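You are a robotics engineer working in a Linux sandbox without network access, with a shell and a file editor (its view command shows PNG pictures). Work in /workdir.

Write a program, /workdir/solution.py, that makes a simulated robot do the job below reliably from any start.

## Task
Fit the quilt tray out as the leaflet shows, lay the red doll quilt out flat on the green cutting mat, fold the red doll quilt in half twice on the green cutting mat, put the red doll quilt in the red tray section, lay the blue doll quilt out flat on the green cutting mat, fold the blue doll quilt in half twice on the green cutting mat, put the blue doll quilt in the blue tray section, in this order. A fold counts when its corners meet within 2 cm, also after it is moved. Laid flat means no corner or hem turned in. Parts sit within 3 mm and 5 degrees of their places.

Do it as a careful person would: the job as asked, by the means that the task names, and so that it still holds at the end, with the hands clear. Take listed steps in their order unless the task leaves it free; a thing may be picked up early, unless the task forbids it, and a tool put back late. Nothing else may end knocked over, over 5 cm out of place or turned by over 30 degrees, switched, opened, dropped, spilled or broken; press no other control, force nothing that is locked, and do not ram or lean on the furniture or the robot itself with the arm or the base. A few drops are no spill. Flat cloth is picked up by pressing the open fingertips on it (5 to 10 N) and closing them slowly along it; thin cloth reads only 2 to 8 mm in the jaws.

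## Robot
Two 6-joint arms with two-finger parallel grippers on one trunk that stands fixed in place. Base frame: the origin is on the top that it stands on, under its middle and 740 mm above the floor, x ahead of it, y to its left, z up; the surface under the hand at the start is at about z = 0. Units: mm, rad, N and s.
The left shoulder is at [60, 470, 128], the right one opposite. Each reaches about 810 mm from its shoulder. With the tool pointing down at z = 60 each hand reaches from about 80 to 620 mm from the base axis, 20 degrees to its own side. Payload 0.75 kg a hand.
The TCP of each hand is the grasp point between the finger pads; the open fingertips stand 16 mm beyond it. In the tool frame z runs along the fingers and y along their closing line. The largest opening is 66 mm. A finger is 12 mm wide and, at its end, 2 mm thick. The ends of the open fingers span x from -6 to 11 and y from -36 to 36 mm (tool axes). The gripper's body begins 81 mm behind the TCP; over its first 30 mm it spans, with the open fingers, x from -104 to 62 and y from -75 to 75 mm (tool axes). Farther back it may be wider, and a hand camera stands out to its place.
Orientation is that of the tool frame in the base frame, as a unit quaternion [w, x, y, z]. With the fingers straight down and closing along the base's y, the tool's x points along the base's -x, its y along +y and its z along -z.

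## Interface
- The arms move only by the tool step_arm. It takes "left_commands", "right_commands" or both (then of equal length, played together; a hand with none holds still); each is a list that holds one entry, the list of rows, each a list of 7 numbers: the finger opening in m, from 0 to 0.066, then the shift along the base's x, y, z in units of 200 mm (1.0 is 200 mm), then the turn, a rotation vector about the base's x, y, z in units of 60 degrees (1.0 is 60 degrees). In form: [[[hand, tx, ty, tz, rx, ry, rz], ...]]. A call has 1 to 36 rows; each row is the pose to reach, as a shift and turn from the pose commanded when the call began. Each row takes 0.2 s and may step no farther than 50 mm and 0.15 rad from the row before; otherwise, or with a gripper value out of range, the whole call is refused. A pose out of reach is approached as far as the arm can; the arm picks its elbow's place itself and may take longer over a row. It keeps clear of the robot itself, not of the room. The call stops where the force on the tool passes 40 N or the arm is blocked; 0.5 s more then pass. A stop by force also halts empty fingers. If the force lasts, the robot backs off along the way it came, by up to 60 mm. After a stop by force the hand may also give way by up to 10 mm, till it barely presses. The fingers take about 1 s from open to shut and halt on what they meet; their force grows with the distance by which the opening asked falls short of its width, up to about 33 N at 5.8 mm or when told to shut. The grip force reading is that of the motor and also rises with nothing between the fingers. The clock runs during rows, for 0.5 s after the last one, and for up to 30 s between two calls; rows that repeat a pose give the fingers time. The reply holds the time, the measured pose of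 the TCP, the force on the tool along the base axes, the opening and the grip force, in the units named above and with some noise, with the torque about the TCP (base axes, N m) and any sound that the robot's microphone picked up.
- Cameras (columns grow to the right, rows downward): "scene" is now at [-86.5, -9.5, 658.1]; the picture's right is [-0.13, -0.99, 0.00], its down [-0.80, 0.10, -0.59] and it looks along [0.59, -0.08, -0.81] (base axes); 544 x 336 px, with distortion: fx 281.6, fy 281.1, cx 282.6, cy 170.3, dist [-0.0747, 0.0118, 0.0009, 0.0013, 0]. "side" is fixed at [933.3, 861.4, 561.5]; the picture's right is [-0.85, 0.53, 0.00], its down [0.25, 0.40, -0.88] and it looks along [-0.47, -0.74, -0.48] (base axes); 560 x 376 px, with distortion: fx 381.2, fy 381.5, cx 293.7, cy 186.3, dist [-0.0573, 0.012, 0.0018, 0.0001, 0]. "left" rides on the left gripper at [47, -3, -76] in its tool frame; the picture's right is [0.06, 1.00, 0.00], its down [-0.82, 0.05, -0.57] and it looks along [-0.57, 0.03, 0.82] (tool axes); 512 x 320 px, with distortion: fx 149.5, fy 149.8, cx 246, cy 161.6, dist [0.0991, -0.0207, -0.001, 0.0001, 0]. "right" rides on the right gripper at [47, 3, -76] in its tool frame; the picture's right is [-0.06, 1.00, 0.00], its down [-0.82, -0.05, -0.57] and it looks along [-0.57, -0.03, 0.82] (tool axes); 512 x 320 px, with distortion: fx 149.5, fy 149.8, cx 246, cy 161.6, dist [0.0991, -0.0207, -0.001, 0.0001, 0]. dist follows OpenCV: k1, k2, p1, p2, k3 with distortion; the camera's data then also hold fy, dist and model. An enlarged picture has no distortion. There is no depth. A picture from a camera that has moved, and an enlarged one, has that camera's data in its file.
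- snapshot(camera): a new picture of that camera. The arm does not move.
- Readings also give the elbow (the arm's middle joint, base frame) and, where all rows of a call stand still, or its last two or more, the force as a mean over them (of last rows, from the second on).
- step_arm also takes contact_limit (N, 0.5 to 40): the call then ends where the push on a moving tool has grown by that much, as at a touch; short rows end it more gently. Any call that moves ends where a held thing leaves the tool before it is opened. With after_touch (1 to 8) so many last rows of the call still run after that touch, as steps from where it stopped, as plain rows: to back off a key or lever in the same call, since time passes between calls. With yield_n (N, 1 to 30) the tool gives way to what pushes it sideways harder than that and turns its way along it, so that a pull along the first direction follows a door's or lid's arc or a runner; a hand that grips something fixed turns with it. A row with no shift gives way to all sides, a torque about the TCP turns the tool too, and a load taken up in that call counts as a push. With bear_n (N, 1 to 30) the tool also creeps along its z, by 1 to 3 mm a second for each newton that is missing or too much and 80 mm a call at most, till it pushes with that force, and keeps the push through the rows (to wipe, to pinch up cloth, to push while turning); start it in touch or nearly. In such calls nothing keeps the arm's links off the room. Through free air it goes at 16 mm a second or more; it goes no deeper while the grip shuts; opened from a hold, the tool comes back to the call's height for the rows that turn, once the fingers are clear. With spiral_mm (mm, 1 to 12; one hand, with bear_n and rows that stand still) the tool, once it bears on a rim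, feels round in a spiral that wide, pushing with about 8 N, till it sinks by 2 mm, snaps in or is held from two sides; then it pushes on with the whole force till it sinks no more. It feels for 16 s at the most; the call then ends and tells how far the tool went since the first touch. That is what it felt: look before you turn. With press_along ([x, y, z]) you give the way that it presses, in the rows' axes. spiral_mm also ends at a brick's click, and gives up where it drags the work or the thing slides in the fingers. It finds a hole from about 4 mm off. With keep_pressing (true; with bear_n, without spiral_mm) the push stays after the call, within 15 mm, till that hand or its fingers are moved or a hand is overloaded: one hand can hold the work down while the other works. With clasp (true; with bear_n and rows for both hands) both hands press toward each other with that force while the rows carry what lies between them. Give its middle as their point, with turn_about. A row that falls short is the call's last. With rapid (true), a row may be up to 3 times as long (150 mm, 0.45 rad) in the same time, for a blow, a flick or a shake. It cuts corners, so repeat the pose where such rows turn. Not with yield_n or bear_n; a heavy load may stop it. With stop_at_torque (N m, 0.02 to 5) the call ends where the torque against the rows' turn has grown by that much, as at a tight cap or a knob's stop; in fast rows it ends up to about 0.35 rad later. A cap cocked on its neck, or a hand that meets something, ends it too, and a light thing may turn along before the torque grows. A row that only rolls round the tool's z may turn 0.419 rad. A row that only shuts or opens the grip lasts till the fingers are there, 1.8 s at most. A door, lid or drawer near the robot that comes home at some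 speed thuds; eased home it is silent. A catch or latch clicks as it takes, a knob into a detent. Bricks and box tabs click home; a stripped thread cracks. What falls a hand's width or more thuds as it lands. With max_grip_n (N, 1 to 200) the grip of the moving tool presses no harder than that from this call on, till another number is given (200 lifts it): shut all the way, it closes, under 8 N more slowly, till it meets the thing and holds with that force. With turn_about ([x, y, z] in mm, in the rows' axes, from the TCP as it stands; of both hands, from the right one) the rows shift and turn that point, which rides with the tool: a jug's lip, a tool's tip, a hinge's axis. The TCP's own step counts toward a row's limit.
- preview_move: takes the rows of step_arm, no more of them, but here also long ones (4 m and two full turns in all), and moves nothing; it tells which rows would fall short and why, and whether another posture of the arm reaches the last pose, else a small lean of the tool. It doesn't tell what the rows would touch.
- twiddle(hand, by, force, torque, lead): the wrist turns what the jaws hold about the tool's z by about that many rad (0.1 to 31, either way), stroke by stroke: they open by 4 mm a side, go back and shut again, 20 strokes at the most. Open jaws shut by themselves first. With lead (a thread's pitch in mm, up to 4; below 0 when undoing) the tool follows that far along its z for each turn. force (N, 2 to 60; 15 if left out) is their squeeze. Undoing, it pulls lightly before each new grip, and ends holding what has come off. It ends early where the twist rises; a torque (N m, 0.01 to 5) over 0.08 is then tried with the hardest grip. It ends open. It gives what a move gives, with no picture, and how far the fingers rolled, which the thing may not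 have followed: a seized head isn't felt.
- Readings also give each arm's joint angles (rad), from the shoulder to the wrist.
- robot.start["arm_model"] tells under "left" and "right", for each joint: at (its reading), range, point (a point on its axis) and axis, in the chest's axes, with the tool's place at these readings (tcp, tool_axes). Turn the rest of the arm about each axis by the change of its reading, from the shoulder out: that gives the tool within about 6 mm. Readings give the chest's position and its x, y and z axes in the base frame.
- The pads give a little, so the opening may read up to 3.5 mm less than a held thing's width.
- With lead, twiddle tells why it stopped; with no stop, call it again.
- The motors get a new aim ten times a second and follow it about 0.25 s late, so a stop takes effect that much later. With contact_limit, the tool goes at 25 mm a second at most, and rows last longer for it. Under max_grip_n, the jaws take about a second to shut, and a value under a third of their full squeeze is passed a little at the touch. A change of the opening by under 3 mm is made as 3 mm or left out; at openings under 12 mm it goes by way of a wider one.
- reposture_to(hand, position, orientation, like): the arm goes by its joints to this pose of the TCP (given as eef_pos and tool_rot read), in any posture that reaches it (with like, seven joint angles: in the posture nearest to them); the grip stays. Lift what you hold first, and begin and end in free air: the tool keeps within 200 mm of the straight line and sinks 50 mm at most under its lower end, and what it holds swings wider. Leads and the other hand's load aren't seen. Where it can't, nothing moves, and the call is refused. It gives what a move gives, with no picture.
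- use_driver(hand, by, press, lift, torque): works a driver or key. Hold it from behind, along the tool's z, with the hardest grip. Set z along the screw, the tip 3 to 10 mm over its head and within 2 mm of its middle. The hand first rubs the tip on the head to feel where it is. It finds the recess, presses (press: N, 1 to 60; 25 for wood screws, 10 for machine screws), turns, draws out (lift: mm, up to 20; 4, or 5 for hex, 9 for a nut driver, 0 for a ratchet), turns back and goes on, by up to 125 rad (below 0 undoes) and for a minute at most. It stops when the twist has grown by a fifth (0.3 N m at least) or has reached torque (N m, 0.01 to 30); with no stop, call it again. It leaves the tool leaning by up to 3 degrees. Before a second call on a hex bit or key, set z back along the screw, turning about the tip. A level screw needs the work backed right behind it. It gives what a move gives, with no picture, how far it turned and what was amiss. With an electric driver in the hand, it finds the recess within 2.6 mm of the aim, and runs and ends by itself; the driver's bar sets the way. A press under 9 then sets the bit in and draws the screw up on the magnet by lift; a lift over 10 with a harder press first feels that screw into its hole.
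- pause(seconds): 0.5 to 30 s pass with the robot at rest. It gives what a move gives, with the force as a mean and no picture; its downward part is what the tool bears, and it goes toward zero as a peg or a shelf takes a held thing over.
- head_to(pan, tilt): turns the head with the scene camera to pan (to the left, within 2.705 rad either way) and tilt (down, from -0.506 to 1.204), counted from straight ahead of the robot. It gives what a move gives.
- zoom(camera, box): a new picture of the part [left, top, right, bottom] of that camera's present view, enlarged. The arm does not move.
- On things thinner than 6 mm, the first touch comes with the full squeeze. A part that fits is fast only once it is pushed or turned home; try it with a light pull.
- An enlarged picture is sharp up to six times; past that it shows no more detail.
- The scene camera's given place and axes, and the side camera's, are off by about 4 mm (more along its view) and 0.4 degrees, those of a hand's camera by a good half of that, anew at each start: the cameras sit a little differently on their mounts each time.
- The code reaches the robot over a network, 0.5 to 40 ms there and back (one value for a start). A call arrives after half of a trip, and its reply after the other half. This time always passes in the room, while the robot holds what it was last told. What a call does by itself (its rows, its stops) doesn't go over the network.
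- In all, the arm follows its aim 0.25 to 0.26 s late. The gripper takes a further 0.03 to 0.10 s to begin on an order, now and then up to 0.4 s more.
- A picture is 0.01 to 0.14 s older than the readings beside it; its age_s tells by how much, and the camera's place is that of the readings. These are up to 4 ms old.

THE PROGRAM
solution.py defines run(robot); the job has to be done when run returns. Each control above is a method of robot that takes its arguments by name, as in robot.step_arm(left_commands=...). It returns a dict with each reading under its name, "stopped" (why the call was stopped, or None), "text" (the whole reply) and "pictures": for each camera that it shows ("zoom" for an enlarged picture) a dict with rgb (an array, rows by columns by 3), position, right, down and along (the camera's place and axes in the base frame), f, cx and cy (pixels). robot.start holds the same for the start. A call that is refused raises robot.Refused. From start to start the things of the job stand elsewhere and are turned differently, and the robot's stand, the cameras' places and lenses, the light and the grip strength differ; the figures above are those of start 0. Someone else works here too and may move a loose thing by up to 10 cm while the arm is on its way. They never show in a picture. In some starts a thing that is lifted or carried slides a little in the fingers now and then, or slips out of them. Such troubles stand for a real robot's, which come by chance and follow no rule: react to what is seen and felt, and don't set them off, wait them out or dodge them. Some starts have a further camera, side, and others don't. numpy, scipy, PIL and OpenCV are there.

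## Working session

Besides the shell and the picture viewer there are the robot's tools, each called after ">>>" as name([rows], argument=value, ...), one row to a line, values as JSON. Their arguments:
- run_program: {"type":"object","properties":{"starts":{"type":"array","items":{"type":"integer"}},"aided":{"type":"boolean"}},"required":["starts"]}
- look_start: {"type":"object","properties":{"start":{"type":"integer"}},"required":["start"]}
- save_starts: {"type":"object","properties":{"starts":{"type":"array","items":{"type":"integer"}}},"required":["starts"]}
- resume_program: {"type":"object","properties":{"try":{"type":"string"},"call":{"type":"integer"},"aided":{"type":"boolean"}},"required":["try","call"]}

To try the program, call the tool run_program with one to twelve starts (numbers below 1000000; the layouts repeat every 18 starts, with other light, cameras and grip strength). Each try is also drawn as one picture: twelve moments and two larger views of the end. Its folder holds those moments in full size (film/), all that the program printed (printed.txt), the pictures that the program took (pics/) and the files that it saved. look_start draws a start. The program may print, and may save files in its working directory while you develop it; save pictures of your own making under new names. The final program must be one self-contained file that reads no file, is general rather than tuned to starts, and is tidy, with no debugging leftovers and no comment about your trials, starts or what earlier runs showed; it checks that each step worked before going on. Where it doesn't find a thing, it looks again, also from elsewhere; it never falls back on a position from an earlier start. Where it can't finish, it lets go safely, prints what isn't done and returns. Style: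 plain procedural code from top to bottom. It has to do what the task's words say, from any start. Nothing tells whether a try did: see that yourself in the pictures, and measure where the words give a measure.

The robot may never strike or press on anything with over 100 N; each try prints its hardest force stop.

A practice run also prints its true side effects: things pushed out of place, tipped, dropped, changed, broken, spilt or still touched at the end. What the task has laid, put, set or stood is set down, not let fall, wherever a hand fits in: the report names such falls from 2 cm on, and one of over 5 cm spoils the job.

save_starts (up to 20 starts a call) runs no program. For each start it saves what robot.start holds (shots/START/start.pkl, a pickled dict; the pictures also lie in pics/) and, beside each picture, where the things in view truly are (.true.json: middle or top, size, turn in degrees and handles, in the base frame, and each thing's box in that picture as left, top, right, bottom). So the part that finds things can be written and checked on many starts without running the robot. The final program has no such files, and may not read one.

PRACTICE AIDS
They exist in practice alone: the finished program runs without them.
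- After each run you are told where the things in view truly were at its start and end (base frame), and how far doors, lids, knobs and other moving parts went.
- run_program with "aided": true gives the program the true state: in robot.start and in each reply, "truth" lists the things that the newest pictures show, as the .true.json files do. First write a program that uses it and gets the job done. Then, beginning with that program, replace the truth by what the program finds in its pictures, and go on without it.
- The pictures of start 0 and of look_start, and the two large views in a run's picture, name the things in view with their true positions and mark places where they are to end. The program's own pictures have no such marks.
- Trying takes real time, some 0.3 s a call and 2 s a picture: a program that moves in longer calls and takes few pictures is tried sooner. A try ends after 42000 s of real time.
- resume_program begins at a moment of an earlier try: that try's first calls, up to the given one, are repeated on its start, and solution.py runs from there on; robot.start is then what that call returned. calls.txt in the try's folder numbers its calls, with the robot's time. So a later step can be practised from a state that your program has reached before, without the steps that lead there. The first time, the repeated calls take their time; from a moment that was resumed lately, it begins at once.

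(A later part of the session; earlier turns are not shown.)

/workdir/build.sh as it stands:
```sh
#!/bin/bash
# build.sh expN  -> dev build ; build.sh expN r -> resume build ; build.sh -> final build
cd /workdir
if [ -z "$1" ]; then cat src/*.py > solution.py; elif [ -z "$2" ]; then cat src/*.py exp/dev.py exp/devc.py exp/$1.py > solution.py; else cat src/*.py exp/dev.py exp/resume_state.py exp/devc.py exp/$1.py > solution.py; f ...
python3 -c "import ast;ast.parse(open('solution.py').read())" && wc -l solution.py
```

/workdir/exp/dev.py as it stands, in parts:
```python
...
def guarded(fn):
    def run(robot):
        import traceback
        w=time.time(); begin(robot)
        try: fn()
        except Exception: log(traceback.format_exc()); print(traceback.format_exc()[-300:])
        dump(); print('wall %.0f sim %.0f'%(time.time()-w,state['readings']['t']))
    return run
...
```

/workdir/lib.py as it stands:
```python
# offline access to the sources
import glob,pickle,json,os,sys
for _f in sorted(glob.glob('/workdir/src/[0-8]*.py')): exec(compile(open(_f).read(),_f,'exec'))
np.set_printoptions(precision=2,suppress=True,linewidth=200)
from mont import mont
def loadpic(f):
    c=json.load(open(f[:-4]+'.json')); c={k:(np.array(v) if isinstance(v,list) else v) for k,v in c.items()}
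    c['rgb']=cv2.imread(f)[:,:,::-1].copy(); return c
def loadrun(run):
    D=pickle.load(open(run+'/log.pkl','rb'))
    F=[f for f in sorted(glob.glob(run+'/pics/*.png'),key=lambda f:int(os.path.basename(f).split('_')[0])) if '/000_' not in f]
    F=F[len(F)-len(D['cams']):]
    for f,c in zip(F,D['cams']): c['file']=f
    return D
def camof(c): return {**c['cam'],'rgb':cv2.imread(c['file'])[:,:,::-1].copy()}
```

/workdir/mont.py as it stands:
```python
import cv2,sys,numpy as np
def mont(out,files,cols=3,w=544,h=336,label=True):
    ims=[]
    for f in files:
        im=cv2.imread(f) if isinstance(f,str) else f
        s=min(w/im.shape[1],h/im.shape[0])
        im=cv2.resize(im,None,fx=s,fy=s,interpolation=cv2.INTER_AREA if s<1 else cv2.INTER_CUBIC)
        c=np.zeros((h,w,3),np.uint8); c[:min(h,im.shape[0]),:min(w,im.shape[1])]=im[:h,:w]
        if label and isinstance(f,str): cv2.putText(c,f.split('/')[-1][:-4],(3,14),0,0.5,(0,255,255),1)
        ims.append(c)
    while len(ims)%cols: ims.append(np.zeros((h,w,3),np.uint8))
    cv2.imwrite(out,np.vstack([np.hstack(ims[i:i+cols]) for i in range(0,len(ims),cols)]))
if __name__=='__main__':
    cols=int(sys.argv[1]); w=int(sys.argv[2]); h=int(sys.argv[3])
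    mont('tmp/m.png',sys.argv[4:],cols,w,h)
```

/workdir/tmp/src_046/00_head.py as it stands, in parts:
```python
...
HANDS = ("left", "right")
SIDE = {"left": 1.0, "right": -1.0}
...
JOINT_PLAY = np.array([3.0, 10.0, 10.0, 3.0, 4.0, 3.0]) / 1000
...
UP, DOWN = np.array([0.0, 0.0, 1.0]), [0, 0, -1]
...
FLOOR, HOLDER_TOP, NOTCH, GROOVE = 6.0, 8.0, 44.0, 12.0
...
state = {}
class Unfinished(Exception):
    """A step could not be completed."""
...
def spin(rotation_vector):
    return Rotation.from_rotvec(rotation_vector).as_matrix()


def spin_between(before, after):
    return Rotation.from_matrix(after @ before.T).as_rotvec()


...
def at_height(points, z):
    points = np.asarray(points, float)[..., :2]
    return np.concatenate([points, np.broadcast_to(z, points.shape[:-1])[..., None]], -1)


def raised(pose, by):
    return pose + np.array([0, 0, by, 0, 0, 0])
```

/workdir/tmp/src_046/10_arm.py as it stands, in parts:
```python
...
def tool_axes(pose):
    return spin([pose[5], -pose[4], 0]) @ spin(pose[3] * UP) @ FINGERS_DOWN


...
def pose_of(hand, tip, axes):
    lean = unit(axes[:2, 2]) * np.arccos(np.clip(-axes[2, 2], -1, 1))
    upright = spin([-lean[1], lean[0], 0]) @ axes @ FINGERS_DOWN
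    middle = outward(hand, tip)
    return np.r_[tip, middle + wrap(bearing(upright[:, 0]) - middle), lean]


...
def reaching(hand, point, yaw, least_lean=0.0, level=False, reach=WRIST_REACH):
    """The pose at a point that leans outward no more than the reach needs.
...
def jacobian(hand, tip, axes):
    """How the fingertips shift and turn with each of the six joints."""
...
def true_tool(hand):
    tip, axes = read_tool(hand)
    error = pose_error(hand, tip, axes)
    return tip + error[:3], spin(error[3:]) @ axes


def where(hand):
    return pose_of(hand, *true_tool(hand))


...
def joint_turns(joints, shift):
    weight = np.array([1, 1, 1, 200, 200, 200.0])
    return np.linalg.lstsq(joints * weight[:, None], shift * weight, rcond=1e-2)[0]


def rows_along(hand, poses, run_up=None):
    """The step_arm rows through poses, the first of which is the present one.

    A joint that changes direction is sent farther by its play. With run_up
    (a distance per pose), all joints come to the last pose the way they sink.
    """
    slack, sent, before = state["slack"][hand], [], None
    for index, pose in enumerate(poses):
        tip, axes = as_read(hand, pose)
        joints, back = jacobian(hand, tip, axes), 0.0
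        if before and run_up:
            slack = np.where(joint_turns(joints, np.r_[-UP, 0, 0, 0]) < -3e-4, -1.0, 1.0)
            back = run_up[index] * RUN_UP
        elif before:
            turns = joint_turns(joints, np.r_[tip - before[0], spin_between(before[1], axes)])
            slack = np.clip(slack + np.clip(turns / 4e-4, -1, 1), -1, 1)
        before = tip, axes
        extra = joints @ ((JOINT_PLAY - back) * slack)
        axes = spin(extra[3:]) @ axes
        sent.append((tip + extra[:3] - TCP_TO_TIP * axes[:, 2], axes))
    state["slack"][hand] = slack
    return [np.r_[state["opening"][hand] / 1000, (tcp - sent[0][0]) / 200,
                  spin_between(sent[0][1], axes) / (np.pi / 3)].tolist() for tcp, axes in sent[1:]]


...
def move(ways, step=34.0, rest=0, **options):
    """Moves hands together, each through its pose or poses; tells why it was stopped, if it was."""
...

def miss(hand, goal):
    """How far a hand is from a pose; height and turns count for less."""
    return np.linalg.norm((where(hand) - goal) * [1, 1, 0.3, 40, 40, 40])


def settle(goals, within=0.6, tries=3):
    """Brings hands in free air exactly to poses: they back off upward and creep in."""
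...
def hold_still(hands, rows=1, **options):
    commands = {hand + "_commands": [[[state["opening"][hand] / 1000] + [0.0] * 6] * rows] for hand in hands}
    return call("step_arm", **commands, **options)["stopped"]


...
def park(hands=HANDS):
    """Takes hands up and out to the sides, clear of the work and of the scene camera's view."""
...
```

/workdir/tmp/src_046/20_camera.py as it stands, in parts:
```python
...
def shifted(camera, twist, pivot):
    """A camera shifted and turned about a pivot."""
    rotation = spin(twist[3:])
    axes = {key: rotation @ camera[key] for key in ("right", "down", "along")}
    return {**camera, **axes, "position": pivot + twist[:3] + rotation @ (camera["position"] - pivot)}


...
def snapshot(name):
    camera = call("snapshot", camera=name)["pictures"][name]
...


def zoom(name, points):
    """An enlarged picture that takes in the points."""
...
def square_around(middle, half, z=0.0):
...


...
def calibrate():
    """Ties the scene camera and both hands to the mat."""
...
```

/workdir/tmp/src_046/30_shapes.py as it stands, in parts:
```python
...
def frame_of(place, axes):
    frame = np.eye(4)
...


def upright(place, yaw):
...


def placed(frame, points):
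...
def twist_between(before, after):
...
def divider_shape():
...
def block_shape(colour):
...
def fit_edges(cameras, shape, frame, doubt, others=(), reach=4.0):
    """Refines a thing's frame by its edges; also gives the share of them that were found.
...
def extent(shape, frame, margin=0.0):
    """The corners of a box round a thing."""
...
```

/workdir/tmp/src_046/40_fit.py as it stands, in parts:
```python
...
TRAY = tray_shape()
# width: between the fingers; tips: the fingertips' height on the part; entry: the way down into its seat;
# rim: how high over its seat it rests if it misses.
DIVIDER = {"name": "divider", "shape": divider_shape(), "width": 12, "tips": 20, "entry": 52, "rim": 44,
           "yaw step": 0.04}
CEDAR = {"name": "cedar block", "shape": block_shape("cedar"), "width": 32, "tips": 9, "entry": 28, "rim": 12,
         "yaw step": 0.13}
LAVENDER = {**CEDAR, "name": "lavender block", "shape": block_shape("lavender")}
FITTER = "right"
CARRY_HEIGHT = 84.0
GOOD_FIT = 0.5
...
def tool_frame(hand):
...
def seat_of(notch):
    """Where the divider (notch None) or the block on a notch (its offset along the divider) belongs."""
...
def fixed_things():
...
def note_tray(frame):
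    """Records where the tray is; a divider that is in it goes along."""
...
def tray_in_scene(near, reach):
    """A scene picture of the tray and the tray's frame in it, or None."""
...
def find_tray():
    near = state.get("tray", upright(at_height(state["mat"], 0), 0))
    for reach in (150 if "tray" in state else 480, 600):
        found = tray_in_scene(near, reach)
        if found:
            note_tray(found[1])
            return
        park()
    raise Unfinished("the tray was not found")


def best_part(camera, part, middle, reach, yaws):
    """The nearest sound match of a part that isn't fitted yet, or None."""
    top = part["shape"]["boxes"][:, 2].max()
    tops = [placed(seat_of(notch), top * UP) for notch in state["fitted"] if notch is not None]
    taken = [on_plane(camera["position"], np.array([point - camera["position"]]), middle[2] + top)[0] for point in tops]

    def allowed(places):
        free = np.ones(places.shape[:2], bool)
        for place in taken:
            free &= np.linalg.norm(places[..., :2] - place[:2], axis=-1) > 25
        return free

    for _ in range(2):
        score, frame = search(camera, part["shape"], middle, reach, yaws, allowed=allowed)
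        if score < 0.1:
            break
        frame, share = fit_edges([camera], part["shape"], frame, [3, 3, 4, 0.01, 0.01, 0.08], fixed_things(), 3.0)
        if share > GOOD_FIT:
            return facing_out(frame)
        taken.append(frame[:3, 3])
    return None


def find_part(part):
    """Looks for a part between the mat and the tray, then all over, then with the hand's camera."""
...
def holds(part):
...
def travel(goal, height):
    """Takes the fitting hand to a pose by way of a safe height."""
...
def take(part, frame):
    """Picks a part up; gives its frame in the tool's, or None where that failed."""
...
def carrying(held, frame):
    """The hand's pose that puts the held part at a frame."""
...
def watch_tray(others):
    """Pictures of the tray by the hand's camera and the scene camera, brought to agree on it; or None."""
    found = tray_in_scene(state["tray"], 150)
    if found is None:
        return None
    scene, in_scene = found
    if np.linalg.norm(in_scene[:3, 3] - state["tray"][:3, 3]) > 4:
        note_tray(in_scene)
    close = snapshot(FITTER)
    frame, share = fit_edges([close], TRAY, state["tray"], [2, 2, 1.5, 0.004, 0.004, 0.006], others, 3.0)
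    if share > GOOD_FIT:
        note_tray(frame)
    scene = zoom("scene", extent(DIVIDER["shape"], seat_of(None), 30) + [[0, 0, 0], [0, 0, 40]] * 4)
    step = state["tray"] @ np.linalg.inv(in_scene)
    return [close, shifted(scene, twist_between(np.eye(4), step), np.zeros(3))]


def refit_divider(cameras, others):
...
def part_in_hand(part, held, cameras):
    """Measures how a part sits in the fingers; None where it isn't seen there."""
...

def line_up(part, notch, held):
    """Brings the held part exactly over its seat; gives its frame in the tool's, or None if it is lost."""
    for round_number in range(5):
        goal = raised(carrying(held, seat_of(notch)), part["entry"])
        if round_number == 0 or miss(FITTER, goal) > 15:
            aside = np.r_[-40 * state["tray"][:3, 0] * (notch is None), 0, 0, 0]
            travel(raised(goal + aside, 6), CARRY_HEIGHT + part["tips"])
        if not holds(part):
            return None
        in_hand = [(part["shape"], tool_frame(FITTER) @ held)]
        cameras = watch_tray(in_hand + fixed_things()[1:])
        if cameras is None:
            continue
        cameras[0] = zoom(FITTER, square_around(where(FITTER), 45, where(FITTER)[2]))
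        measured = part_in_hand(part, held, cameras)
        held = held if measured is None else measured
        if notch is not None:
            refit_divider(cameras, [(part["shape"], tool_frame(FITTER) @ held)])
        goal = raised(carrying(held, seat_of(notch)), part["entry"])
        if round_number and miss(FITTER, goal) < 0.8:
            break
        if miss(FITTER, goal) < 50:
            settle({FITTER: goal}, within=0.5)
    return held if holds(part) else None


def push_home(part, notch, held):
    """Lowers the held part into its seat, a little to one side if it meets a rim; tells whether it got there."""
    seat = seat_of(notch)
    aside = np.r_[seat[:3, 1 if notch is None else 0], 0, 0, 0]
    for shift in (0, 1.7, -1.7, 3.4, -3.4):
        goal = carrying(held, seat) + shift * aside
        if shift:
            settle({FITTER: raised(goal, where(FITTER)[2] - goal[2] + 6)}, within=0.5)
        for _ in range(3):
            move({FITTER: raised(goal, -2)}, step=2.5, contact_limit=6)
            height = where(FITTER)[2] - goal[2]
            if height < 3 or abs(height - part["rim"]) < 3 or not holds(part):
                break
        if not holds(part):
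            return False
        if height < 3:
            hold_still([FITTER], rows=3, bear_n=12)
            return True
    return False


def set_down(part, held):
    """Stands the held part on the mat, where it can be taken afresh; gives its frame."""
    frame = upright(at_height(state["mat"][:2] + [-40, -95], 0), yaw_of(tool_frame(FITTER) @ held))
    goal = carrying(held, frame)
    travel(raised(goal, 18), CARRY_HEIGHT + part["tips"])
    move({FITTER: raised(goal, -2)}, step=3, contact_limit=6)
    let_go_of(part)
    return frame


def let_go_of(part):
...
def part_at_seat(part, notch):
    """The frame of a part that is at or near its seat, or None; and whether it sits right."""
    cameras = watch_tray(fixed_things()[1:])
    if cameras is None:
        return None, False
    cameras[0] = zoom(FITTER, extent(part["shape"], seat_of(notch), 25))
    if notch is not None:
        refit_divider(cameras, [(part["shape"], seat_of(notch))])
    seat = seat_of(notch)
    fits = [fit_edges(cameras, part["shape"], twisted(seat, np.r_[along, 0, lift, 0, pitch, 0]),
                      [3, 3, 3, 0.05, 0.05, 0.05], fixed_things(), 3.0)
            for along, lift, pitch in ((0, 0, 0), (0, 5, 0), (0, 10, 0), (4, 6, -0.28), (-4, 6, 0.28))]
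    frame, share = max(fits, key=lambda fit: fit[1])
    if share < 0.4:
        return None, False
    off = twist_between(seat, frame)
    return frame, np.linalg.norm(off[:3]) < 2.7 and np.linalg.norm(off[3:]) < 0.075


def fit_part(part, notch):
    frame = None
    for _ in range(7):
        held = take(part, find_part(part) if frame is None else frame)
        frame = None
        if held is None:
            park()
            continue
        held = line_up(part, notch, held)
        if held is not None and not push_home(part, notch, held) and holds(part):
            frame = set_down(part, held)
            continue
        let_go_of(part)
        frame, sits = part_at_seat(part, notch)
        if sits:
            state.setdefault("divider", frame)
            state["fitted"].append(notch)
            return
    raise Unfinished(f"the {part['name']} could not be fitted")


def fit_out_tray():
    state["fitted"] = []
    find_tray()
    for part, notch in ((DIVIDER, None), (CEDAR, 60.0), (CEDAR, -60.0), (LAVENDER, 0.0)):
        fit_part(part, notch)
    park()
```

```bash
cd /workdir; cp -r src tmp/src_050; python3 - <<'E'
import re
s=open('src/40_fit.py').read()
s=s.replace('''# width: between the fingers; tips: the fingertips' height on the part; entry: the way down into its seat;
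# rim: how high over its seat it rests if it misses.
DIVIDER = {"name": "divider", "shape": divider_shape(), "width": 12, "tips": 20, "entry": 52, "rim": 44,
           "yaw step": 0.04}
CEDAR = {"name": "cedar block", "shape": block_shape("cedar"), "width": 32, "tips": 9, "entry": 28, "rim": 12,
         "yaw step": 0.13}
''','''# width: between the fingers; tips: the fingertips' height on the part; lip: the height of the edges that enter first;
# entry: how high over its seat it is lined up; rim: how high it rests if it misses; tilt: its tilt as it enters.
DIVIDER = {"name": "divider", "shape": divider_shape(), "width": 12, "tips": 20, "lip": 0, "entry": 54, "rim": 44,
           "tilt": 0.065, "yaw step": 0.04}
CEDAR = {"name": "cedar block", "shape": block_shape("cedar"), "width": 32, "tips": 9, "lip": GROOVE, "entry": 28,
         "rim": 12, "tilt": 0.24, "yaw step": 0.13}
''')
s=s.replace('''    near = state.get("tray", upright(at_height(state["mat"], 0), 0))
    for reach in (150 if "tray" in state else 480, 600):
        found = tray_in_scene(near, reach)
        if found:
            note_tray(found[1])
            return
''','''    near = state.get("tray", upright(at_height(state["mat"], 0), 0))
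    for reach in (150 if "tray" in state else 480, 600):
        found = tray_in_scene(near, reach)
        if found:
            note_tray(state.setdefault("scene to hand", np.eye(4)) @ found[1])
            return
''')
s=s.replace('''    tops = [placed(seat_of(notch), top * UP) for notch in state["fitted"] if notch is not None]
''','''    tops = [placed(seat_of(notch), top * UP) for notch in (-60, 0, 60) if "divider" in state]
''')
s=s.replace('''    scene, in_scene = found
    if np.linalg.norm(in_scene[:3, 3] - state["tray"][:3, 3]) > 4:
        note_tray(in_scene)
    close = snapshot(FITTER)
    frame, share = fit_edges([close], TRAY, state["tray"], [2, 2, 1.5, 0.004, 0.004, 0.006], others, 3.0)
    if share > GOOD_FIT:
        note_tray(frame)
    scene = zoom("scene", extent(DIVIDER["shape"], seat_of(None), 30) + [[0, 0, 0], [0, 0, 40]] * 4)
    step = state["tray"] @ np.linalg.inv(in_scene)
    return [close, shifted(scene, twist_between(np.eye(4), step), np.zeros(3))]
''','''    note_tray(state["scene to hand"] @ found[1])
    close = snapshot(FITTER)
    frame, share = fit_edges([close], TRAY, state["tray"], [2, 2, 1.5, 0.004, 0.004, 0.006], others, 3.0)
    if share > GOOD_FIT:
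        note_tray(frame)
        state["scene to hand"] = frame @ np.linalg.inv(found[1])
    scene = zoom("scene", extent(DIVIDER["shape"], seat_of(None), 30) + [[0, 0, 0], [0, 0, 40]] * 4)
    return [close, shifted(scene, twist_between(np.eye(4), state["scene to hand"]), np.zeros(3))]
''')
a=s.index('def push_home'); b=s.index('def set_down')
s=s[:a]+'''def push_home(part, notch, held, aside):
    """Dips one end of the held part into its seat, slides it against the side, levels it and lowers it.

    Tells whether it got down to the seat.
    """
    def pose(along, height, tilt):
        lip = frame_of([along, aside, height + part["lip"]], spin([0, tilt, 0]))
        return carrying(held, seat @ lip @ frame_of(-part["lip"] * UP, np.eye(3)))

    seat, rim, tilt = seat_of(notch), part["rim"], part["tilt"]
    if seat[1, 0] > 0:
        tilt = -tilt
    way, dip = np.sign(tilt), part["shape"]["boxes"][:, 0].max() * np.sin(abs(tilt))
    move({FITTER: pose(-3 * way, part["entry"] + 2, tilt)}, step=5, rest=1)
    move({FITTER: [pose(-3 * way, rim, tilt), pose(4 * way, rim, tilt)]}, step=2, rest=2)
    move({FITTER: np.linspace(pose(4 * way, rim, tilt), pose(4 * way, rim - dip, 0), 2)[1:]}, step=1, rest=1)
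    for _ in range(3):
        move({FITTER: pose(way, -2, 0)}, step=2.5, contact_limit=6)
        height = where(FITTER)[2] - pose(0, 0, 0)[2]
        if height < 3 and holds(part):
            hold_still([FITTER], rows=3, bear_n=10)
            return True
        if abs(height - rim) < 3:
            break
    move({FITTER: pose(0, part["entry"], 0)}, step=4, rest=1)
    return False


'''+s[b:]
s=s.replace('''    move({FITTER: raised(goal, -2)}, step=3, contact_limit=6)
    let_go_of(part)
    return frame
''','''    move({FITTER: raised(goal, -2)}, step=3, contact_limit=6)
    hold_still([FITTER], rows=8, bear_n=8, press_along=DOWN)
    let_go_of(part)
    return frame
''')
s=s.replace('''    if share < 0.4:
        return None, False
    off = twist_between(seat, frame)
    return frame, np.linalg.norm(off[:3]) < 2.7 and np.linalg.norm(off[3:]) < 0.075
''','''    off = twist_between(seat, frame)
    sits = np.linalg.norm(off[:3]) < 2.7 and np.linalg.norm(off[3:]) < 0.075
    return (frame, sits) if share > (0.22 if sits else 0.33) else (None, False)
''')
a=s.index('def fit_part'); b=s.index('def fit_out_tray')
s=s[:a]+'''def insert(part, notch, held):
    """Brings the held part into its seat, else sets it down; gives its frame where it was set down."""
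    for aside in (0, 1.5, -1.5, 0):
        held = line_up(part, notch, held)
        if held is None or push_home(part, notch, held, aside) or not holds(part):
            return None
    return set_down(part, held)


def fit_part(part, notch):
    frame = None
    for _ in range(6):
        held = take(part, find_part(part) if frame is None else frame)
        if held is None:
            frame = None
            park()
            continue
        frame = insert(part, notch, held)
        if frame is None:
            let_go_of(part)
            frame, sits = part_at_seat(part, notch)
            if sits:
                state.setdefault("divider", frame)
                return
    raise Unfinished(f"the {part['name']} could not be fitted")


'''+s[b:]
s=s.replace('''    state["fitted"] = []
''','')
open('src/40_fit.py','w').write(s)
E
grep -n "def frame_of" -A8 src/*.py; grep -n "def twisted" -A8 src/*.py; grep -n "fitted" src/*.py exp/dev*.py; sed -n 1,269p src/20_camera.py | grep -n "^def "
```

```text
src/30_shapes.py:5:def frame_of(place, axes):
src/30_shapes.py-6-    frame = np.eye(4)
src/30_shapes.py-7-    frame[:3, :3], frame[:3, 3] = axes, place
src/30_shapes.py-8-    return frame
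src/30_shapes.py-9-
src/30_shapes.py-10-
src/30_shapes.py-11-def upright(place, yaw):
src/30_shapes.py-12-    return frame_of(place, spin(yaw * UP))
src/30_shapes.py-13-
src/30_shapes.py:19:def twisted(frame, twist):
src/30_shapes.py-20-    """A frame shifted and turned in its own axes."""
src/30_shapes.py-21-    return frame @ frame_of(twist[:3], spin(twist[3:]))
src/30_shapes.py-22-
src/30_shapes.py-23-
src/30_shapes.py-24-def twist_between(before, after):
src/30_shapes.py-25-    step = np.linalg.inv(before) @ after
src/30_shapes.py-26-    return np.r_[step[:3, 3], spin_between(np.eye(3), step[:3, :3])]
src/30_shapes.py-27-
src/40_fit.py:74:    """The nearest sound match of a part that isn't fitted yet, or None."""
src/40_fit.py:308:    raise Unfinished(f"the {part['name']} could not be fitted")
4:def project(camera, points):
18:def rays(camera, pixels):
25:def on_plane(origin, directions, z=0.0):
30:def shifted(camera, twist, pivot):
37:def corrected(name, camera):
46:def present_view(name):
55:def snapshot(name):
61:def zoom(name, points):
72:def from_above(camera, low, high, z=0.0, scale=1.0):
80:def hue_mask(rgb, hues, least_saturation, least_value=50, blur=1.0):
87:def largest(mask):
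96:def green(rgb):
100:def tones(rgb):
105:def note_mat_colour(name, camera):
109:def grid_marks(camera):
126:def on_mat(points):
131:def fit_grid(camera, pivot):
166:def square_around(middle, half, z=0.0):
170:def find_mat():
198:def learn_offsets(hand):
216:def finger_offset(pictures, camera, tip, axes):
235:def calibrate():
261:def begin(robot):
```

```bash
cd /workdir; python3 - <<'E'
s=open('src/40_fit.py').read()
a=s.index('    seat, rim, tilt = seat_of(notch)'); b=s.index('def set_down')
s=s[:a]+'''    seat, rim = seat_of(notch), part["rim"]
    way = -np.sign(seat[1, 0])
    tilt, dip = way * part["tilt"], part["shape"]["boxes"][:, 0].max() * np.sin(part["tilt"])
    move({FITTER: pose(-3 * way, part["entry"] + 2, tilt)}, step=1, rest=1)
    move({FITTER: [pose(-3 * way, rim + dip + 3, tilt), pose(-3 * way, rim, tilt), pose(4 * way, rim, tilt),
                   pose(4 * way, rim - dip, 0), pose(way, rim - dip - 1, 0)]}, step=1.5, contact_limit=18)
    for _ in range(3):
        move({FITTER: raised(where(FITTER), pose(0, -2, 0)[2] - where(FITTER)[2])}, step=2.5, contact_limit=7)
        height = where(FITTER)[2] - pose(0, 0, 0)[2]
        if height < 3 and holds(part):
            hold_still([FITTER], rows=3, bear_n=8)
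            return True
        if abs(height - rim) < 3:
            break
    move({FITTER: raised(where(FITTER), part["entry"] - height)}, step=4, rest=1)
    return False


'''+s[b:]
open('src/40_fit.py','w').write(s)
E
cat > exp/a1.py <<'E'
def main():
    calibrate(); fit_out_tray()
run=guarded(main)
E
./build.sh a1
```

```text
1842 solution.py
```

>>> run_program(starts=[33], aided=true)

```text
start 33: the program ran to its end; ended at 491 s after 382 calls; force stops 0; side effects: none; picture: runs/051_start33/film.png
truly, at the start (base frame, mm): oak quilt tray middle [379.0, -417.0, 25.0], turned -90.0 degrees; tray divider middle [299.0, -245.0, 36.0], turned 6.0 degrees; cedar block middle [429.0, -231.0, 24.0], turned 6.0 degrees; lavender block middle [488.0, -225.0, 24.0], turned 6.0 degrees; cedar block middle [548.0, -218.0, 24.0], turned 6.0 degrees; red doll quilt middle [298.0, 218.0, 20.0], its own corners [[296.0, 214.0, 3.0], [377.0, 276.0, 10.0], [418.0, 149.0, 22.0], [221.0, 128.0, 3.0]], 35% lying open; green cutting mat top [380.0, -50.0, 0.0], turned -90.0 degrees; red tray section top [275.0, -418.0, 6.0], turned -90.0 degrees; blue doll quilt middle [548.0, 211.0, 22.0], its own corners [[460.0, 215.0, 3.0], [576.0, 277.0, 3.0], [668.0, 195.0, 9.0], [546.0, 214.0, 74.0]], 28% lying open; blue tray section top [483.0, -417.0, 6.0], turned -90.0 degrees; fittings holder middle [384.0, -236.0, 10.0], turned -84.0 degrees
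truly, at the end (base frame, mm): oak quilt tray middle [374.0, -420.0, 25.0], turned -90.0 degrees; tray divider middle [374.0, -421.0, 34.0], turned 90.0 degrees; cedar block middle [374.0, -361.0, 54.0], turned 0.0 degrees; lavender block middle [374.0, -421.0, 54.0], turned 0.0 degrees; cedar block middle [375.0, -481.0, 54.0], turned 0.0 degrees; red doll quilt middle [298.0, 218.0, 20.0], its own corners [[296.0, 214.0, 3.0], [377.0, 276.0, 10.0], [418.0, 149.0, 22.0], [221.0, 128.0, 3.0]], 35% lying open; green cutting mat top [380.0, -50.0, 0.0], turned -90.0 degrees; red tray section top [270.0, -420.0, 6.0], turned -90.0 degrees; blue doll quilt middle [548.0, 211.0, 22.0], its own corners [[460.0, 215.0, 3.0], [576.0, 277.0, 3.0], [668.0, 195.0, 9.0], [546.0, 214.0, 74.0]], 28% lying open; blue tray section top [478.0, -419.0, 6.0], turned -90.0 degrees; fittings holder middle [384.0, -238.0, 10.0], turned -83.0 degrees
wall 1300 sim 491
```

```bash
cd /workdir; awk '/push_home \.\.\./{p=1} p{print} /push_home ->/{p=0} /part_at_seat ->/{print}' runs/051*/log.txt | cut -c1-200
```

```text
[51 72s] push_home ... divider 0
[52 73s]   move right (380.9 -416.2 82.9 | 90.6 0.1 3.8) err (0.5 0.1 1.3 | 0.2 0.3 -0.0) F [6.9, 1.5, -0.4] gap 11.0 
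[53 78s]   move right (381.0 -418.8 63.8 | 90.6 0.2 0.1) err (-0.0 -3.1 0.0 | -0.1 0.2 0.0) F [0.9, -1.2, 3.5] gap 11.0 
[54 82s]   move right (381.0 -421.9 25.1 | 90.5 0.3 0.1) err (-0.6 1.7 0.3 | 0.0 -0.0 0.1) F [2.2, 0.8, 3.1] gap 11.0 
[55 83s]   hold right {'bear_n': 8} (380.7 -419.6 24.0 | 90.5 0.5 0.2) F [-3.0, -1.4, 20.0] gap 11.0 25.4 
[55 83s] push_home -> True
[61 86s] part_at_seat -> [380.0 -417.5 3.0 | yaw 90.4 tilt -0.1 -0.0] False
[91 117s] push_home ... divider 0
[92 118s]   move right (377.3 -415.8 87.1 | 90.8 -0.0 4.1) err (-0.8 -1.0 -0.4 | -0.2 -0.4 -0.2) F [3.9, 0.4, -3.2] gap 11.0 
[93 123s]   move right (377.4 -418.2 67.9 | 90.8 -0.0 0.3) err (0.1 0.3 0.5 | -0.1 0.3 -0.0) F [1.2, -0.4, 2.5] gap 11.0 
[94 125s]   move right (377.4 -417.8 29.2 | 90.7 0.3 0.3) err (1.0 -1.9 22.5 | 0.1 0.2 -0.3) F [-0.5, -0.5, 2.0] gap 11.0 stopped in row 10 (right hand): the force on the tool changed by as much as wa
[95 126s]   move right (378.5 -419.8 29.2 | 90.8 0.5 0.1) err (0.1 0.0 22.5 | 0.0 0.2 0.0) F [-2.0, -1.0, 1.8] gap 11.0 stopped in row 4 (right hand): the force on the tool changed by as much as was a
[96 128s]   move right (378.5 -419.7 29.2 | 90.8 0.7 0.1) err (0.0 0.0 22.5 | 0.0 0.0 0.0) F [-2.2, 0.8, 0.5] gap 11.0 stopped in row 3 (right hand): the force on the tool changed by as much as was as
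[97 130s]   move right (378.5 -419.7 85.2 | 90.8 0.7 0.1) err (5.7 -0.2 5.8 | -0.4 0.6 -0.2) F [1.4, 1.0, -4.3] gap 11.0 
[97 130s] push_home -> False
[124 158s] push_home ... divider 1.5
[125 160s]   move right (375.7 -415.8 86.7 | 91.2 0.3 -4.9) err (-0.7 0.1 0.5 | 0.0 -0.1 0.1) F [7.0, 1.0, -0.5] gap 11.0 
[126 165s]   move right (375.8 -418.2 67.5 | 91.2 0.3 -8.6) err (3.0 -0.4 1.8 | -0.1 0.4 -0.1) F [-5.2, -1.2, -0.2] gap 11.0 
[127 167s]   move right (378.7 -418.6 28.8 | 91.1 0.7 -8.6) err (-0.7 -1.7 22.3 | -0.0 0.3 0.0) F [1.9, 1.4, 3.3] gap 11.0 stopped in row 10 (right hand): the force on the tool changed by as much as w
[128 168s]   move right (378.0 -420.3 28.8 | 91.1 1.0 -8.6) err (0.1 -0.0 22.3 | -0.1 0.3 0.2) F [-3.3, -0.8, -2.6] gap 11.0 stopped in row 3 (right hand): the force on the tool changed by as much as 
[129 169s]   move right (378.1 -420.3 28.8 | 91.0 1.3 -8.4) err (0.1 -0.2 21.3 | -0.1 -0.2 -0.2) F [-1.8, -0.1, -2.8] gap 11.0 stopped in row 3 (right hand): the force on the tool changed by as much a
[130 172s]   move right (378.2 -420.5 84.8 | 90.9 1.2 -8.6) err (4.4 1.4 6.2 | -0.4 0.5 0.4) F [0.2, 0.5, -3.8] gap 11.0 
[130 172s] push_home -> False
[164 208s] push_home ... divider -1.5
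[165 210s]   move right (379.2 -417.2 92.0 | 90.8 -0.1 -11.7) err (1.8 1.7 2.4 | -0.1 0.4 0.5) F [1.9, 0.6, -4.0] gap 11.0 
[166 215s]   move right (379.2 -419.3 72.8 | 90.8 -0.1 -15.4) err (-0.8 -1.2 -1.3 | -0.2 -0.2 -0.4) F [-2.1, -0.4, 0.0] gap 11.0 
[167 219s]   move right (378.5 -420.5 34.1 | 90.6 -0.2 -15.8) err (-0.8 -0.6 1.4 | 0.3 0.2 -0.3) F [1.1, -0.4, 3.3] gap 11.0 
[168 220s]   hold right {'bear_n': 8} (378.0 -421.4 34.3 | 91.0 0.2 -15.9) F [-0.5, 0.5, 15.0] gap 11.0 25.8 
[168 220s] push_home -> True
[174 223s] part_at_seat -> [377.1 -419.1 4.4 | yaw 90.5 tilt 0.2 -0.0] True
[216 284s] push_home ... cedar block 60.0 0
[217 285s]   move right (377.4 -355.4 75.4 | 90.1 1.0 13.6) err (-0.0 -1.4 1.3 | -0.6 -0.1 0.1) F [6.9, 1.0, -0.6] gap 31.4 
[218 291s]   move right (377.4 -360.4 51.4 | 90.3 1.0 -0.1) err (0.6 1.6 0.7 | 0.4 0.2 -0.1) F [-6.7, -3.1, 1.8] gap 31.4 
[219 292s]   move right (378.0 -358.9 43.2 | 90.7 1.2 -0.2) err (-1.2 -1.1 3.3 | 0.1 -0.2 -0.3) F [-0.3, 0.0, -1.6] gap 31.4 stopped in row 4 (right hand): the force on the tool changed by as much as 
[220 293s]   hold right {'bear_n': 8} (378.1 -360.0 46.7 | 90.8 1.5 -0.4) F [-1.5, -1.7, 14.4] gap 31.4 25.1 
[220 293s] push_home -> True
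[226 296s] part_at_seat -> [376.9 -359.5 38.0 | yaw 91.0 tilt -0.0 0.2] True
[264 347s] push_home ... cedar block -60.0 0
[265 350s]   move right (379.9 -474.6 73.8 | 90.1 -0.1 13.9) err (3.2 -0.2 3.8 | -0.5 0.3 -0.3) F [-5.6, 1.5, -1.7] gap 31.4 
[266 353s]   move right (379.8 -480.0 49.6 | 90.2 0.0 0.1) err (-1.5 4.8 11.2 | -0.4 0.2 14.1) F [-0.4, -0.1, 5.2] gap 31.4 stopped in row 16 (right hand): the force on the tool changed by as much as 
[267 356s]   move right (378.3 -475.2 41.4 | 89.8 0.3 14.3) err (1.2 -0.2 7.9 | 0.1 0.6 -0.1) F [2.0, -0.8, -0.4] gap 31.4 stopped in row 8 (right hand): the force on the tool changed by as much as wa
[268 357s]   move right (379.5 -475.4 41.4 | 89.9 0.8 14.1) err (0.0 0.5 7.9 | 0.0 0.1 0.2) F [-1.5, 0.0, 0.4] gap 31.4 stopped in row 4 (right hand): the force on the tool changed by as much as was a
[269 358s]   move right (379.5 -475.0 41.4 | 89.9 0.9 14.4) err (0.2 0.0 7.9 | -0.1 0.0 0.0) F [1.7, -0.3, 0.3] gap 31.4 stopped in row 3 (right hand): the force on the tool changed by as much as was 
[270 360s]   move right (379.7 -474.9 71.4 | 89.8 0.9 14.4) err (3.7 -2.2 6.1 | -0.4 0.4 -0.5) F [1.0, -0.6, -4.3] gap 31.4 
[270 360s] push_home -> False
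[289 379s] push_home ... cedar block -60.0 1.5
[290 381s]   move right (377.5 -474.9 72.6 | 90.1 0.3 11.0) err (2.8 -0.3 2.7 | -0.3 0.2 0.1) F [-4.8, 1.9, -1.1] gap 31.4 
[291 385s]   move right (377.5 -480.4 48.5 | 90.1 0.4 -2.7) err (-0.4 5.2 11.2 | 0.2 0.4 13.8) F [0.1, -0.6, 4.3] gap 31.4 stopped in row 17 (right hand): the force on the tool changed by as much as w
[292 388s]   move right (377.2 -475.2 40.3 | 90.3 0.9 11.1) err (1.8 0.1 8.0 | 0.2 0.6 -0.0) F [-0.8, 0.6, 1.2] gap 31.4 stopped in row 8 (right hand): the force on the tool changed by as much as was 
[293 389s]   move right (379.0 -475.2 40.3 | 90.5 1.5 11.0) err (-0.1 -0.0 8.0 | -0.2 0.0 0.0) F [0.9, -1.0, 0.3] gap 31.4 stopped in row 4 (right hand): the force on the tool changed by as much as wa
[294 390s]   move right (378.9 -475.2 40.3 | 90.3 1.5 11.0) err (0.1 0.0 8.0 | -0.0 0.0 -0.0) F [-0.1, 0.6, 0.4] gap 31.4 stopped in row 4 (right hand): the force on the tool changed by as much as was
[295 392s]   move right (379.0 -475.2 70.3 | 90.3 1.5 11.0) err (2.3 -0.4 4.8 | -0.1 0.3 -0.1) F [1.0, 0.6, -4.1] gap 31.4 
[295 392s] push_home -> False
[313 408s] push_home ... cedar block -60.0 -1.5
[314 410s]   move right (380.8 -475.2 71.2 | 90.0 0.4 7.6) err (1.7 -0.5 2.3 | -0.2 0.1 -0.3) F [-3.2, -0.4, -0.8] gap 31.4 
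[315 416s]   move right (380.8 -481.1 47.2 | 90.1 0.6 -6.2) err (-2.5 -0.0 -1.2 | 0.5 0.1 0.1) F [0.1, -0.3, 0.2] gap 31.4 
[316 417s]   move right (378.3 -481.1 39.0 | 90.5 0.7 -6.1) err (-0.1 -0.0 2.8 | 0.0 -0.3 -0.1) F [1.7, -0.7, 1.0] gap 31.4 stopped in row 3 (right hand): the force on the tool changed by as much as w
[317 418s]   hold right {'bear_n': 8} (379.6 -481.6 41.6 | 90.7 1.0 -6.2) F [-0.9, -0.1, 17.5] gap 31.4 25.0 
[317 418s] push_home -> True
[323 421s] part_at_seat -> [378.3 -481.1 38.1 | yaw 90.8 tilt 0.1 -0.4] True
[350 452s] push_home ... lavender block 0.0 0
[351 453s]   move right (378.4 -417.5 81.5 | 90.0 -0.1 17.7) err (-1.3 0.0 -2.0 | -0.4 -0.5 -0.1) F [-1.0, 1.6, 0.3] gap 31.0 
[352 458s]   move right (378.5 -421.1 57.6 | 90.0 0.0 3.9) err (5.3 -0.9 11.3 | -0.1 1.4 2.2) F [3.2, 0.2, 1.7] gap 31.0 stopped in row 21 (right hand): the force on the tool changed by as much as was
[353 459s]   move right (383.8 -422.0 49.4 | 89.9 1.4 6.1) err (-1.4 0.1 19.4 | -0.1 -0.3 0.2) F [-3.1, 0.6, -1.2] gap 31.0 stopped in row 3 (right hand): the force on the tool changed by as much as w
[354 460s]   move right (382.4 -421.9 49.4 | 89.8 1.2 6.3) err (0.3 0.1 19.4 | 0.0 0.2 0.1) F [1.8, 0.3, 2.1] gap 31.0 stopped in row 2 (right hand): the force on the tool changed by as much as was as
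[355 461s]   move right (382.8 -421.9 49.4 | 89.8 1.4 6.4) err (-0.2 0.1 19.4 | -0.0 -0.1 0.1) F [0.7, -0.3, 0.9] gap 31.0 stopped in row 3 (right hand): the force on the tool changed by as much as wa
[356 462s]   move right (382.6 -421.8 79.4 | 89.8 1.3 6.5) err (3.4 -0.8 6.6 | -0.1 0.8 -0.2) F [0.9, -0.4, -5.0] gap 31.0 
[356 462s] push_home -> False
[371 474s] push_home ... lavender block 0.0 1.5
[372 476s]   move right (377.1 -418.0 81.3 | 89.8 0.5 3.2) err (0.9 0.5 0.2 | -0.5 0.1 -0.1) F [6.7, 1.2, -0.3] gap 31.0 
[373 481s]   move right (377.3 -421.7 57.5 | 89.8 0.6 -10.6) err (1.3 -0.5 1.1 | 0.5 0.3 0.1) F [-5.9, -1.6, 1.6] gap 31.0 
[374 483s]   move right (378.6 -422.1 49.3 | 90.3 0.9 -10.5) err (-1.1 0.2 2.3 | 0.2 -0.1 -0.4) F [1.9, 0.7, 1.6] gap 31.0 stopped in row 4 (right hand): the force on the tool changed by as much as wa
[375 484s]   hold right {'bear_n': 8} (377.9 -422.2 51.4 | 90.5 1.2 -10.9) F [1.6, 0.8, 15.6] gap 31.0 25.2 
[375 484s] push_home -> True
[381 486s] part_at_seat -> [377.0 -421.8 37.4 | yaw 90.5 tilt 0.0 0.1] True
```

```bash
cd /workdir; cat > an6.py <<'E'
import sys
from lib import *
def tool(r,h):
    w,x,y,z=r[h+'_tool_rot']; A=Rotation.from_quat([x,y,z,w]).as_matrix(); return np.array(r[h+'_eef_pos']),A
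for run in sys.argv[1:]:
    D=loadrun(run); L=D['log']; out=[]
    for h in HANDS:
        X=[];prev=None
        for k,e in enumerate(L):
            r=e['r']
            if e['name']=='step_arm' and h+'_commands' in e['kw'] and prev is not None and not r['stopped'] and 'out of reach' not in r['text'] and set(e['kw'])<={'left_commands','right_commands'} and r[h+'_finger_gap']>10:
                rows=np.array(e['kw'][h+'_commands'][0]); p0,A0=tool(prev,h); p1,A1=tool(r,h)
                if np.abs(rows[:,1:]).max()>0 and p1[2]>70 and p0[2]>70:
                    # lag at end minus lag at start, in joint space
                    def J(p,A): return jacobian(h,p+16*A[:,2],A)
                    pc=p0+rows[-1,1:4]*200; Ac=spin(rows[-1,4:]*np.pi/3)@A0
                    d=np.r_[(pc+16*Ac[:,2])-(p1+16*A1[:,2]),spin_between(A1,Ac)]
                    X.append((k,joint_turns(J(p1,A1),d)*1000,np.linalg.norm(p1-p0)))
            if h+'_eef_pos' in r: prev=r
        S=np.array([x[1] for x in X if x[2]<90]) if X else np.zeros((0,6))
        out.append(h[0]+' n%d '%len(S)+(str(np.percentile(abs(S),90,axis=0).round().astype(int)) if len(S) else ''))
    print(run[5:],*out)
E
python3 an6.py runs/049_start* runs/051*; sed -n 190,269p src/20_camera.py
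```

```text
049_start33 l n2 [ 5 37 24 19 18  2] r n50 [ 5 13 16  5  8  8]
049_start34 l n3 [ 5 29 16 14 13  6] r n40 [ 6 18 12  6  7 10]
049_start35 l n1 [ 5 33 22 15 18  5] r n23 [ 4 20 15  5  8  8]
049_start36 l n2 [ 2 33 27 16 20  4] r n37 [ 4 24 11  7  5  9]
049_start37 l n1 [ 5 39 32 13 23  5] r n22 [ 5 20  9  7  8  8]
049_start38 l n1 [ 2 37 27 14 24  3] r n26 [ 5 22  9  5  5  8]
049_start39 l n2 [ 3 28 13 10 10  0] r n28 [ 5 21  9  5  9  8]
049_start40 l n2 [ 3 31 20 11 18  5] r n48 [ 6  9 10  6  8  9]
049_start41 l n2 [ 4 28 16 17 13  7] r n64 [ 5 11  7  6  7  7]
049_start42 l n3 [ 5 29 12 14  7  4] r n29 [ 3 19  6  6  4  4]
049_start43 l n1 [ 4 39 31 10 24  2] r n66 [ 6 17 13  7  9  8]
049_start44 l n1 [ 0 30 16  9 10  1] r n32 [ 7 22 12  8  7  9]
051_start33 l n2 [ 7 33 25 16 24  3] r n99 [ 8 17 14  6  7 10]
    state["mat"] = np.r_[middle + turned(np.angle(phases[best]) * MAT_GRID / (2 * np.pi), yaws[best]), yaws[best]]
    fit = fit_grid(camera, camera["position"])
    if fit:
        state["scene error"] = fit[0]
        note_mat_colour("scene", camera)
    return fit is not None


def learn_offsets(hand):
    """Improves the hand's error model by one picture of the grid; tells whether that worked."""
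    tip, axes = read_tool(hand)
    camera = snapshot(hand)
    fit = fit_grid(camera, true_tool(hand)[0])
    if fit is None:
        return False
    terms, doubt = error_terms(hand, tip, axes), state["doubt"][hand]
    spread = terms @ doubt @ terms.T + fit[1] + np.diag(np.array([0.4] * 3 + [0.002] * 3) ** 2)
    if fit[0] @ np.linalg.solve(spread, fit[0]) > 80:
        return False
    gain = doubt @ terms.T @ np.linalg.inv(spread)
    state["offsets"][hand] = state["offsets"][hand] + gain @ fit[0]
    state["doubt"][hand] = doubt - gain @ terms @ doubt
    note_mat_colour(hand, camera)
    return True


def finger_offset(pictures, camera, tip, axes):
    """How far the open fingertips lie from where their camera's data put them, in the tool's axes."""
    light = np.sort([picture.max(2) for picture in pictures], 0)[-2]
    light = cv2.GaussianBlur(cv2.resize(light, None, fx=4, fy=4, interpolation=cv2.INTER_CUBIC), (0, 0), 2)
    sights = []
    for side in (-1, 1):
        near = project(camera, tip + axes @ [2, side * WIDE_OPEN / 2, 0]).astype(int) * 4
        u, v = np.meshgrid(np.arange(-70, 71) + near[0], np.arange(-70, 71) + near[1])
        dark = largest(light[v, u] < np.mean(np.percentile(light[v, u], (8, 55))))
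        pixels = np.c_[u[dark], v[dark]]
        ends = [pixels[pixels @ way > (pixels @ way).max() - 1.5].mean(0)
                for way in ((-0.55 * side, -0.83), (-side, 0.08))]
        sight = rays(camera, (np.mean(ends, 0) - 1.5) / 4)[0] @ axes
        sights.append(sight / sight[2])
    depth = WIDE_OPEN / (sights[1][1] - sights[0][1])
    offset = (camera["position"] - tip) @ axes + depth * np.mean(sights, 0) - [FINGER_MIDDLE, 0, 0]
    return offset if np.linalg.norm(offset) < 14 else np.zeros(3)


def calibrate():
    """Ties the scene camera and both hands to the mat."""
    park()
    pan, tilt = state["readings"]["head pan, tilt"]
    for turn in ((0, 0), (0.3, 0), (-0.3, 0), (0, -0.2), (0, 0.2)):
        if any(turn):
            call("head_to", pan=pan + turn[0], tilt=min(tilt + turn[1], 1.2))
        if find_mat():
            break
    else:
        raise Unfinished("the cutting mat was not found")
    stations = ((-60, 120, 150, -0.5, 0), (-150, 130, 120, 0.4, 0), (-120, 40, 110, -0.3, 0.35),
                (20, 110, 110, -1.5, 0), (40, 90, 120, -0.8, 0.3), (-130, 100, 150, -1.3, 0))
    for hand in HANDS:
        good, pictures = 0, []
        for x, y, z, yaw, lean in stations:
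            point = at_height(state["mat"][:2] + [x, y * SIDE[hand]], z)
            move({hand: reaching(hand, point, yaw * SIDE[hand], lean)}, rest=1)
            good += learn_offsets(hand)
            pictures.append(state["mounts"][hand][0]["rgb"])
        state["fingers"][hand] = finger_offset(pictures, *state["mounts"][hand])
        park([hand])
        if good < 2:
            raise Unfinished(f"the {hand} hand's camera could not see the mat's grid")


def begin(robot):
    start = robot.start
    state.clear()
    state.update(robot=robot, readings=dict(start),
                 opening={hand: WIDE_OPEN for hand in HANDS}, slack={hand: np.zeros(6) for hand in HANDS},
                 offsets={hand: np.zeros(18) for hand in HANDS}, doubt={hand: np.eye(18) for hand in HANDS})
    state["mat colour"], state["fingers"] = {}, {hand: np.zeros(3) for hand in HANDS}
    state["mounts"] = {hand: (start["pictures"][hand], *read_tool(hand)) for hand in HANDS}
```

```bash
cd /workdir; python3 - <<'E'
s=open('src/40_fit.py').read()
s=s.replace('"lip": 0, "entry": 54','"lip": 0, "entry": 58').replace('"lip": GROOVE, "entry": 28','"lip": GROOVE, "entry": 32')
a=s.index('def line_up'); b=s.index('def set_down')
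s=s[:a]+'''def entering(part, notch, held, along, aside, height, tilt):
    """The hand's pose that holds a part over its seat, with its right end lower by a share of its tilt."""
    seat = seat_of(notch)
    rightward = -np.sign(seat[1, 0])
    lip = frame_of([along * rightward, aside, height + part["lip"]], spin([0, tilt * part["tilt"] * rightward, 0]))
    return carrying(held, seat @ lip @ frame_of(-part["lip"] * UP, np.eye(3)))


def line_up(part, notch, held, aside):
    """Brings the held part exactly over its seat; gives its frame in the tool's, or None if it is lost."""
    for round_number in range(5):
        goal = entering(part, notch, held, -3, aside, part["entry"], 1)
        if miss(FITTER, goal) > 15:
            short = np.r_[-40 * state["tray"][:3, 0] * (notch is None), 0, 0, 0]
            travel(raised(goal + short, 6), CARRY_HEIGHT + part["tips"])
        if not holds(part):
            return None
        in_hand = [(part["shape"], tool_frame(FITTER) @ held)]
        cameras = watch_tray(in_hand + fixed_things()[1:])
        if cameras is None:
            continue
        cameras[0] = zoom(FITTER, square_around(where(FITTER), 45, where(FITTER)[2]))
        measured = part_in_hand(part, held, cameras)
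        held = held if measured is None else measured
        if notch is not None:
            refit_divider(cameras, [(part["shape"], tool_frame(FITTER) @ held)])
        goal = entering(part, notch, held, -3, aside, part["entry"], 1)
        if round_number and miss(FITTER, goal) < 1.0:
            break
        if miss(FITTER, goal) < 50:
            settle({FITTER: goal}, within=0.6)
    return held if holds(part) else None


def push_home(part, notch, held, aside):
    """Dips one end of the held part into its seat, slides it against the side, levels it and lowers it.

    Tells whether it got down to the seat.
    """
    rim, seated = part["rim"], entering(part, notch, held, 0, aside, 0, 0)[2]
    way = [entering(part, notch, held, along, aside, height, tilt)
           for along, height, tilt in ((-3, rim, 1), (3.5, rim - 1, 1), (3.5, rim - 8, 0), (1, rim - 9, 0))]
    if not move({FITTER: way}, step=1.5, contact_limit=18):
        for _ in range(3):
            move({FITTER: raised(where(FITTER), seated - 2 - where(FITTER)[2])}, step=2.5, contact_limit=7)
            if where(FITTER)[2] < seated + 3 and holds(part):
                hold_still([FITTER], rows=3, bear_n=8)
                return True
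    move({FITTER: raised(where(FITTER), seated + part["entry"] - where(FITTER)[2])}, step=4, rest=1)
    return False


'''+s[b:]
s=s.replace("held = line_up(part, notch, held)","held = line_up(part, notch, held, aside)")
s=s.replace('''    sits = np.linalg.norm(off[:3]) < 2.7 and np.linalg.norm(off[3:]) < 0.075
''','''    sits = np.linalg.norm(off[:2]) < 3.5 and off[2] < 2.7 and np.linalg.norm(off[3:]) < 0.075
''')
s=s.replace('''                state.setdefault("divider", frame)
''','''                state.setdefault("divider", frame_of(at_height(frame[:3, 3], seat_of(None)[2, 3]), frame[:3, :3]))
''')
open('src/40_fit.py','w').write(s)

s=open('src/10_arm.py').read()
s=s.replace("extra = joints @ ((JOINT_PLAY - back) * slack)",'extra = joints @ ((state["play"][hand] - back) * slack)')
s=s.replace('''def miss(hand, goal):''','''def learn_play(hand):
    """Sends all joints to and fro, and corrects the play of each by what it misses as it turns back."""
    for way, trust in ((1, 0.0), (-1, 1.0), (1, 0.5), (-1, 0.33)):
        tip, axes = true_tool(hand)
        joints, slack = jacobian(hand, tip, axes), state["slack"][hand]
        shift = joints @ (way * np.array([0.02, -0.035, -0.035, 0.03, 0.03, 0.03]))
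        goal = pose_of(hand, tip + shift[:3], spin(shift[3:]) @ axes)
        move({hand: goal}, step=4, rest=2)
        tip, axes = true_tool(hand)
        missed = joint_turns(joints, np.r_[goal[:3] - tip, spin_between(axes, tool_axes(goal))])
        state["play"][hand] = state["play"][hand] + trust * missed * (state["slack"][hand] - slack) / 4


def miss(hand, goal):''')
open('src/10_arm.py','w').write(s)
s=open('src/20_camera.py').read()
s=s.replace('''        park([hand])
        if good < 2:''','''        move({hand: np.r_[400.0, 300.0 * SIDE[hand], 130, 0, 0, 0]})
        learn_play(hand)
        park([hand])
        if good < 2:''')
s=s.replace('''    state["mat colour"], state["fingers"] = {}, {hand: np.zeros(3) for hand in HANDS}
''','''    state["mat colour"], state["fingers"] = {}, {hand: np.zeros(3) for hand in HANDS}
    state["play"] = {hand: JOINT_PLAY for hand in HANDS}
''')
open('src/20_camera.py','w').write(s)
E
cat > exp/a2.py <<'E'
def main():
    park()
    for pos in ((400,300,130),(380,420,70),(300,0,70),(520,150,70)):
        move({h:reaching(h,np.array([pos[0],(pos[1]+130*(pos[1]==0))*SIDE[h],pos[2]],float),0.) for h in HANDS})
        for h in HANDS:
            state['play'][h]=JOINT_PLAY; learn_play(h); print(pos,h,(state['play'][h]*1000).round(1))
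run=guarded(main)
E
./build.sh a2
```

```text
1861 solution.py
```

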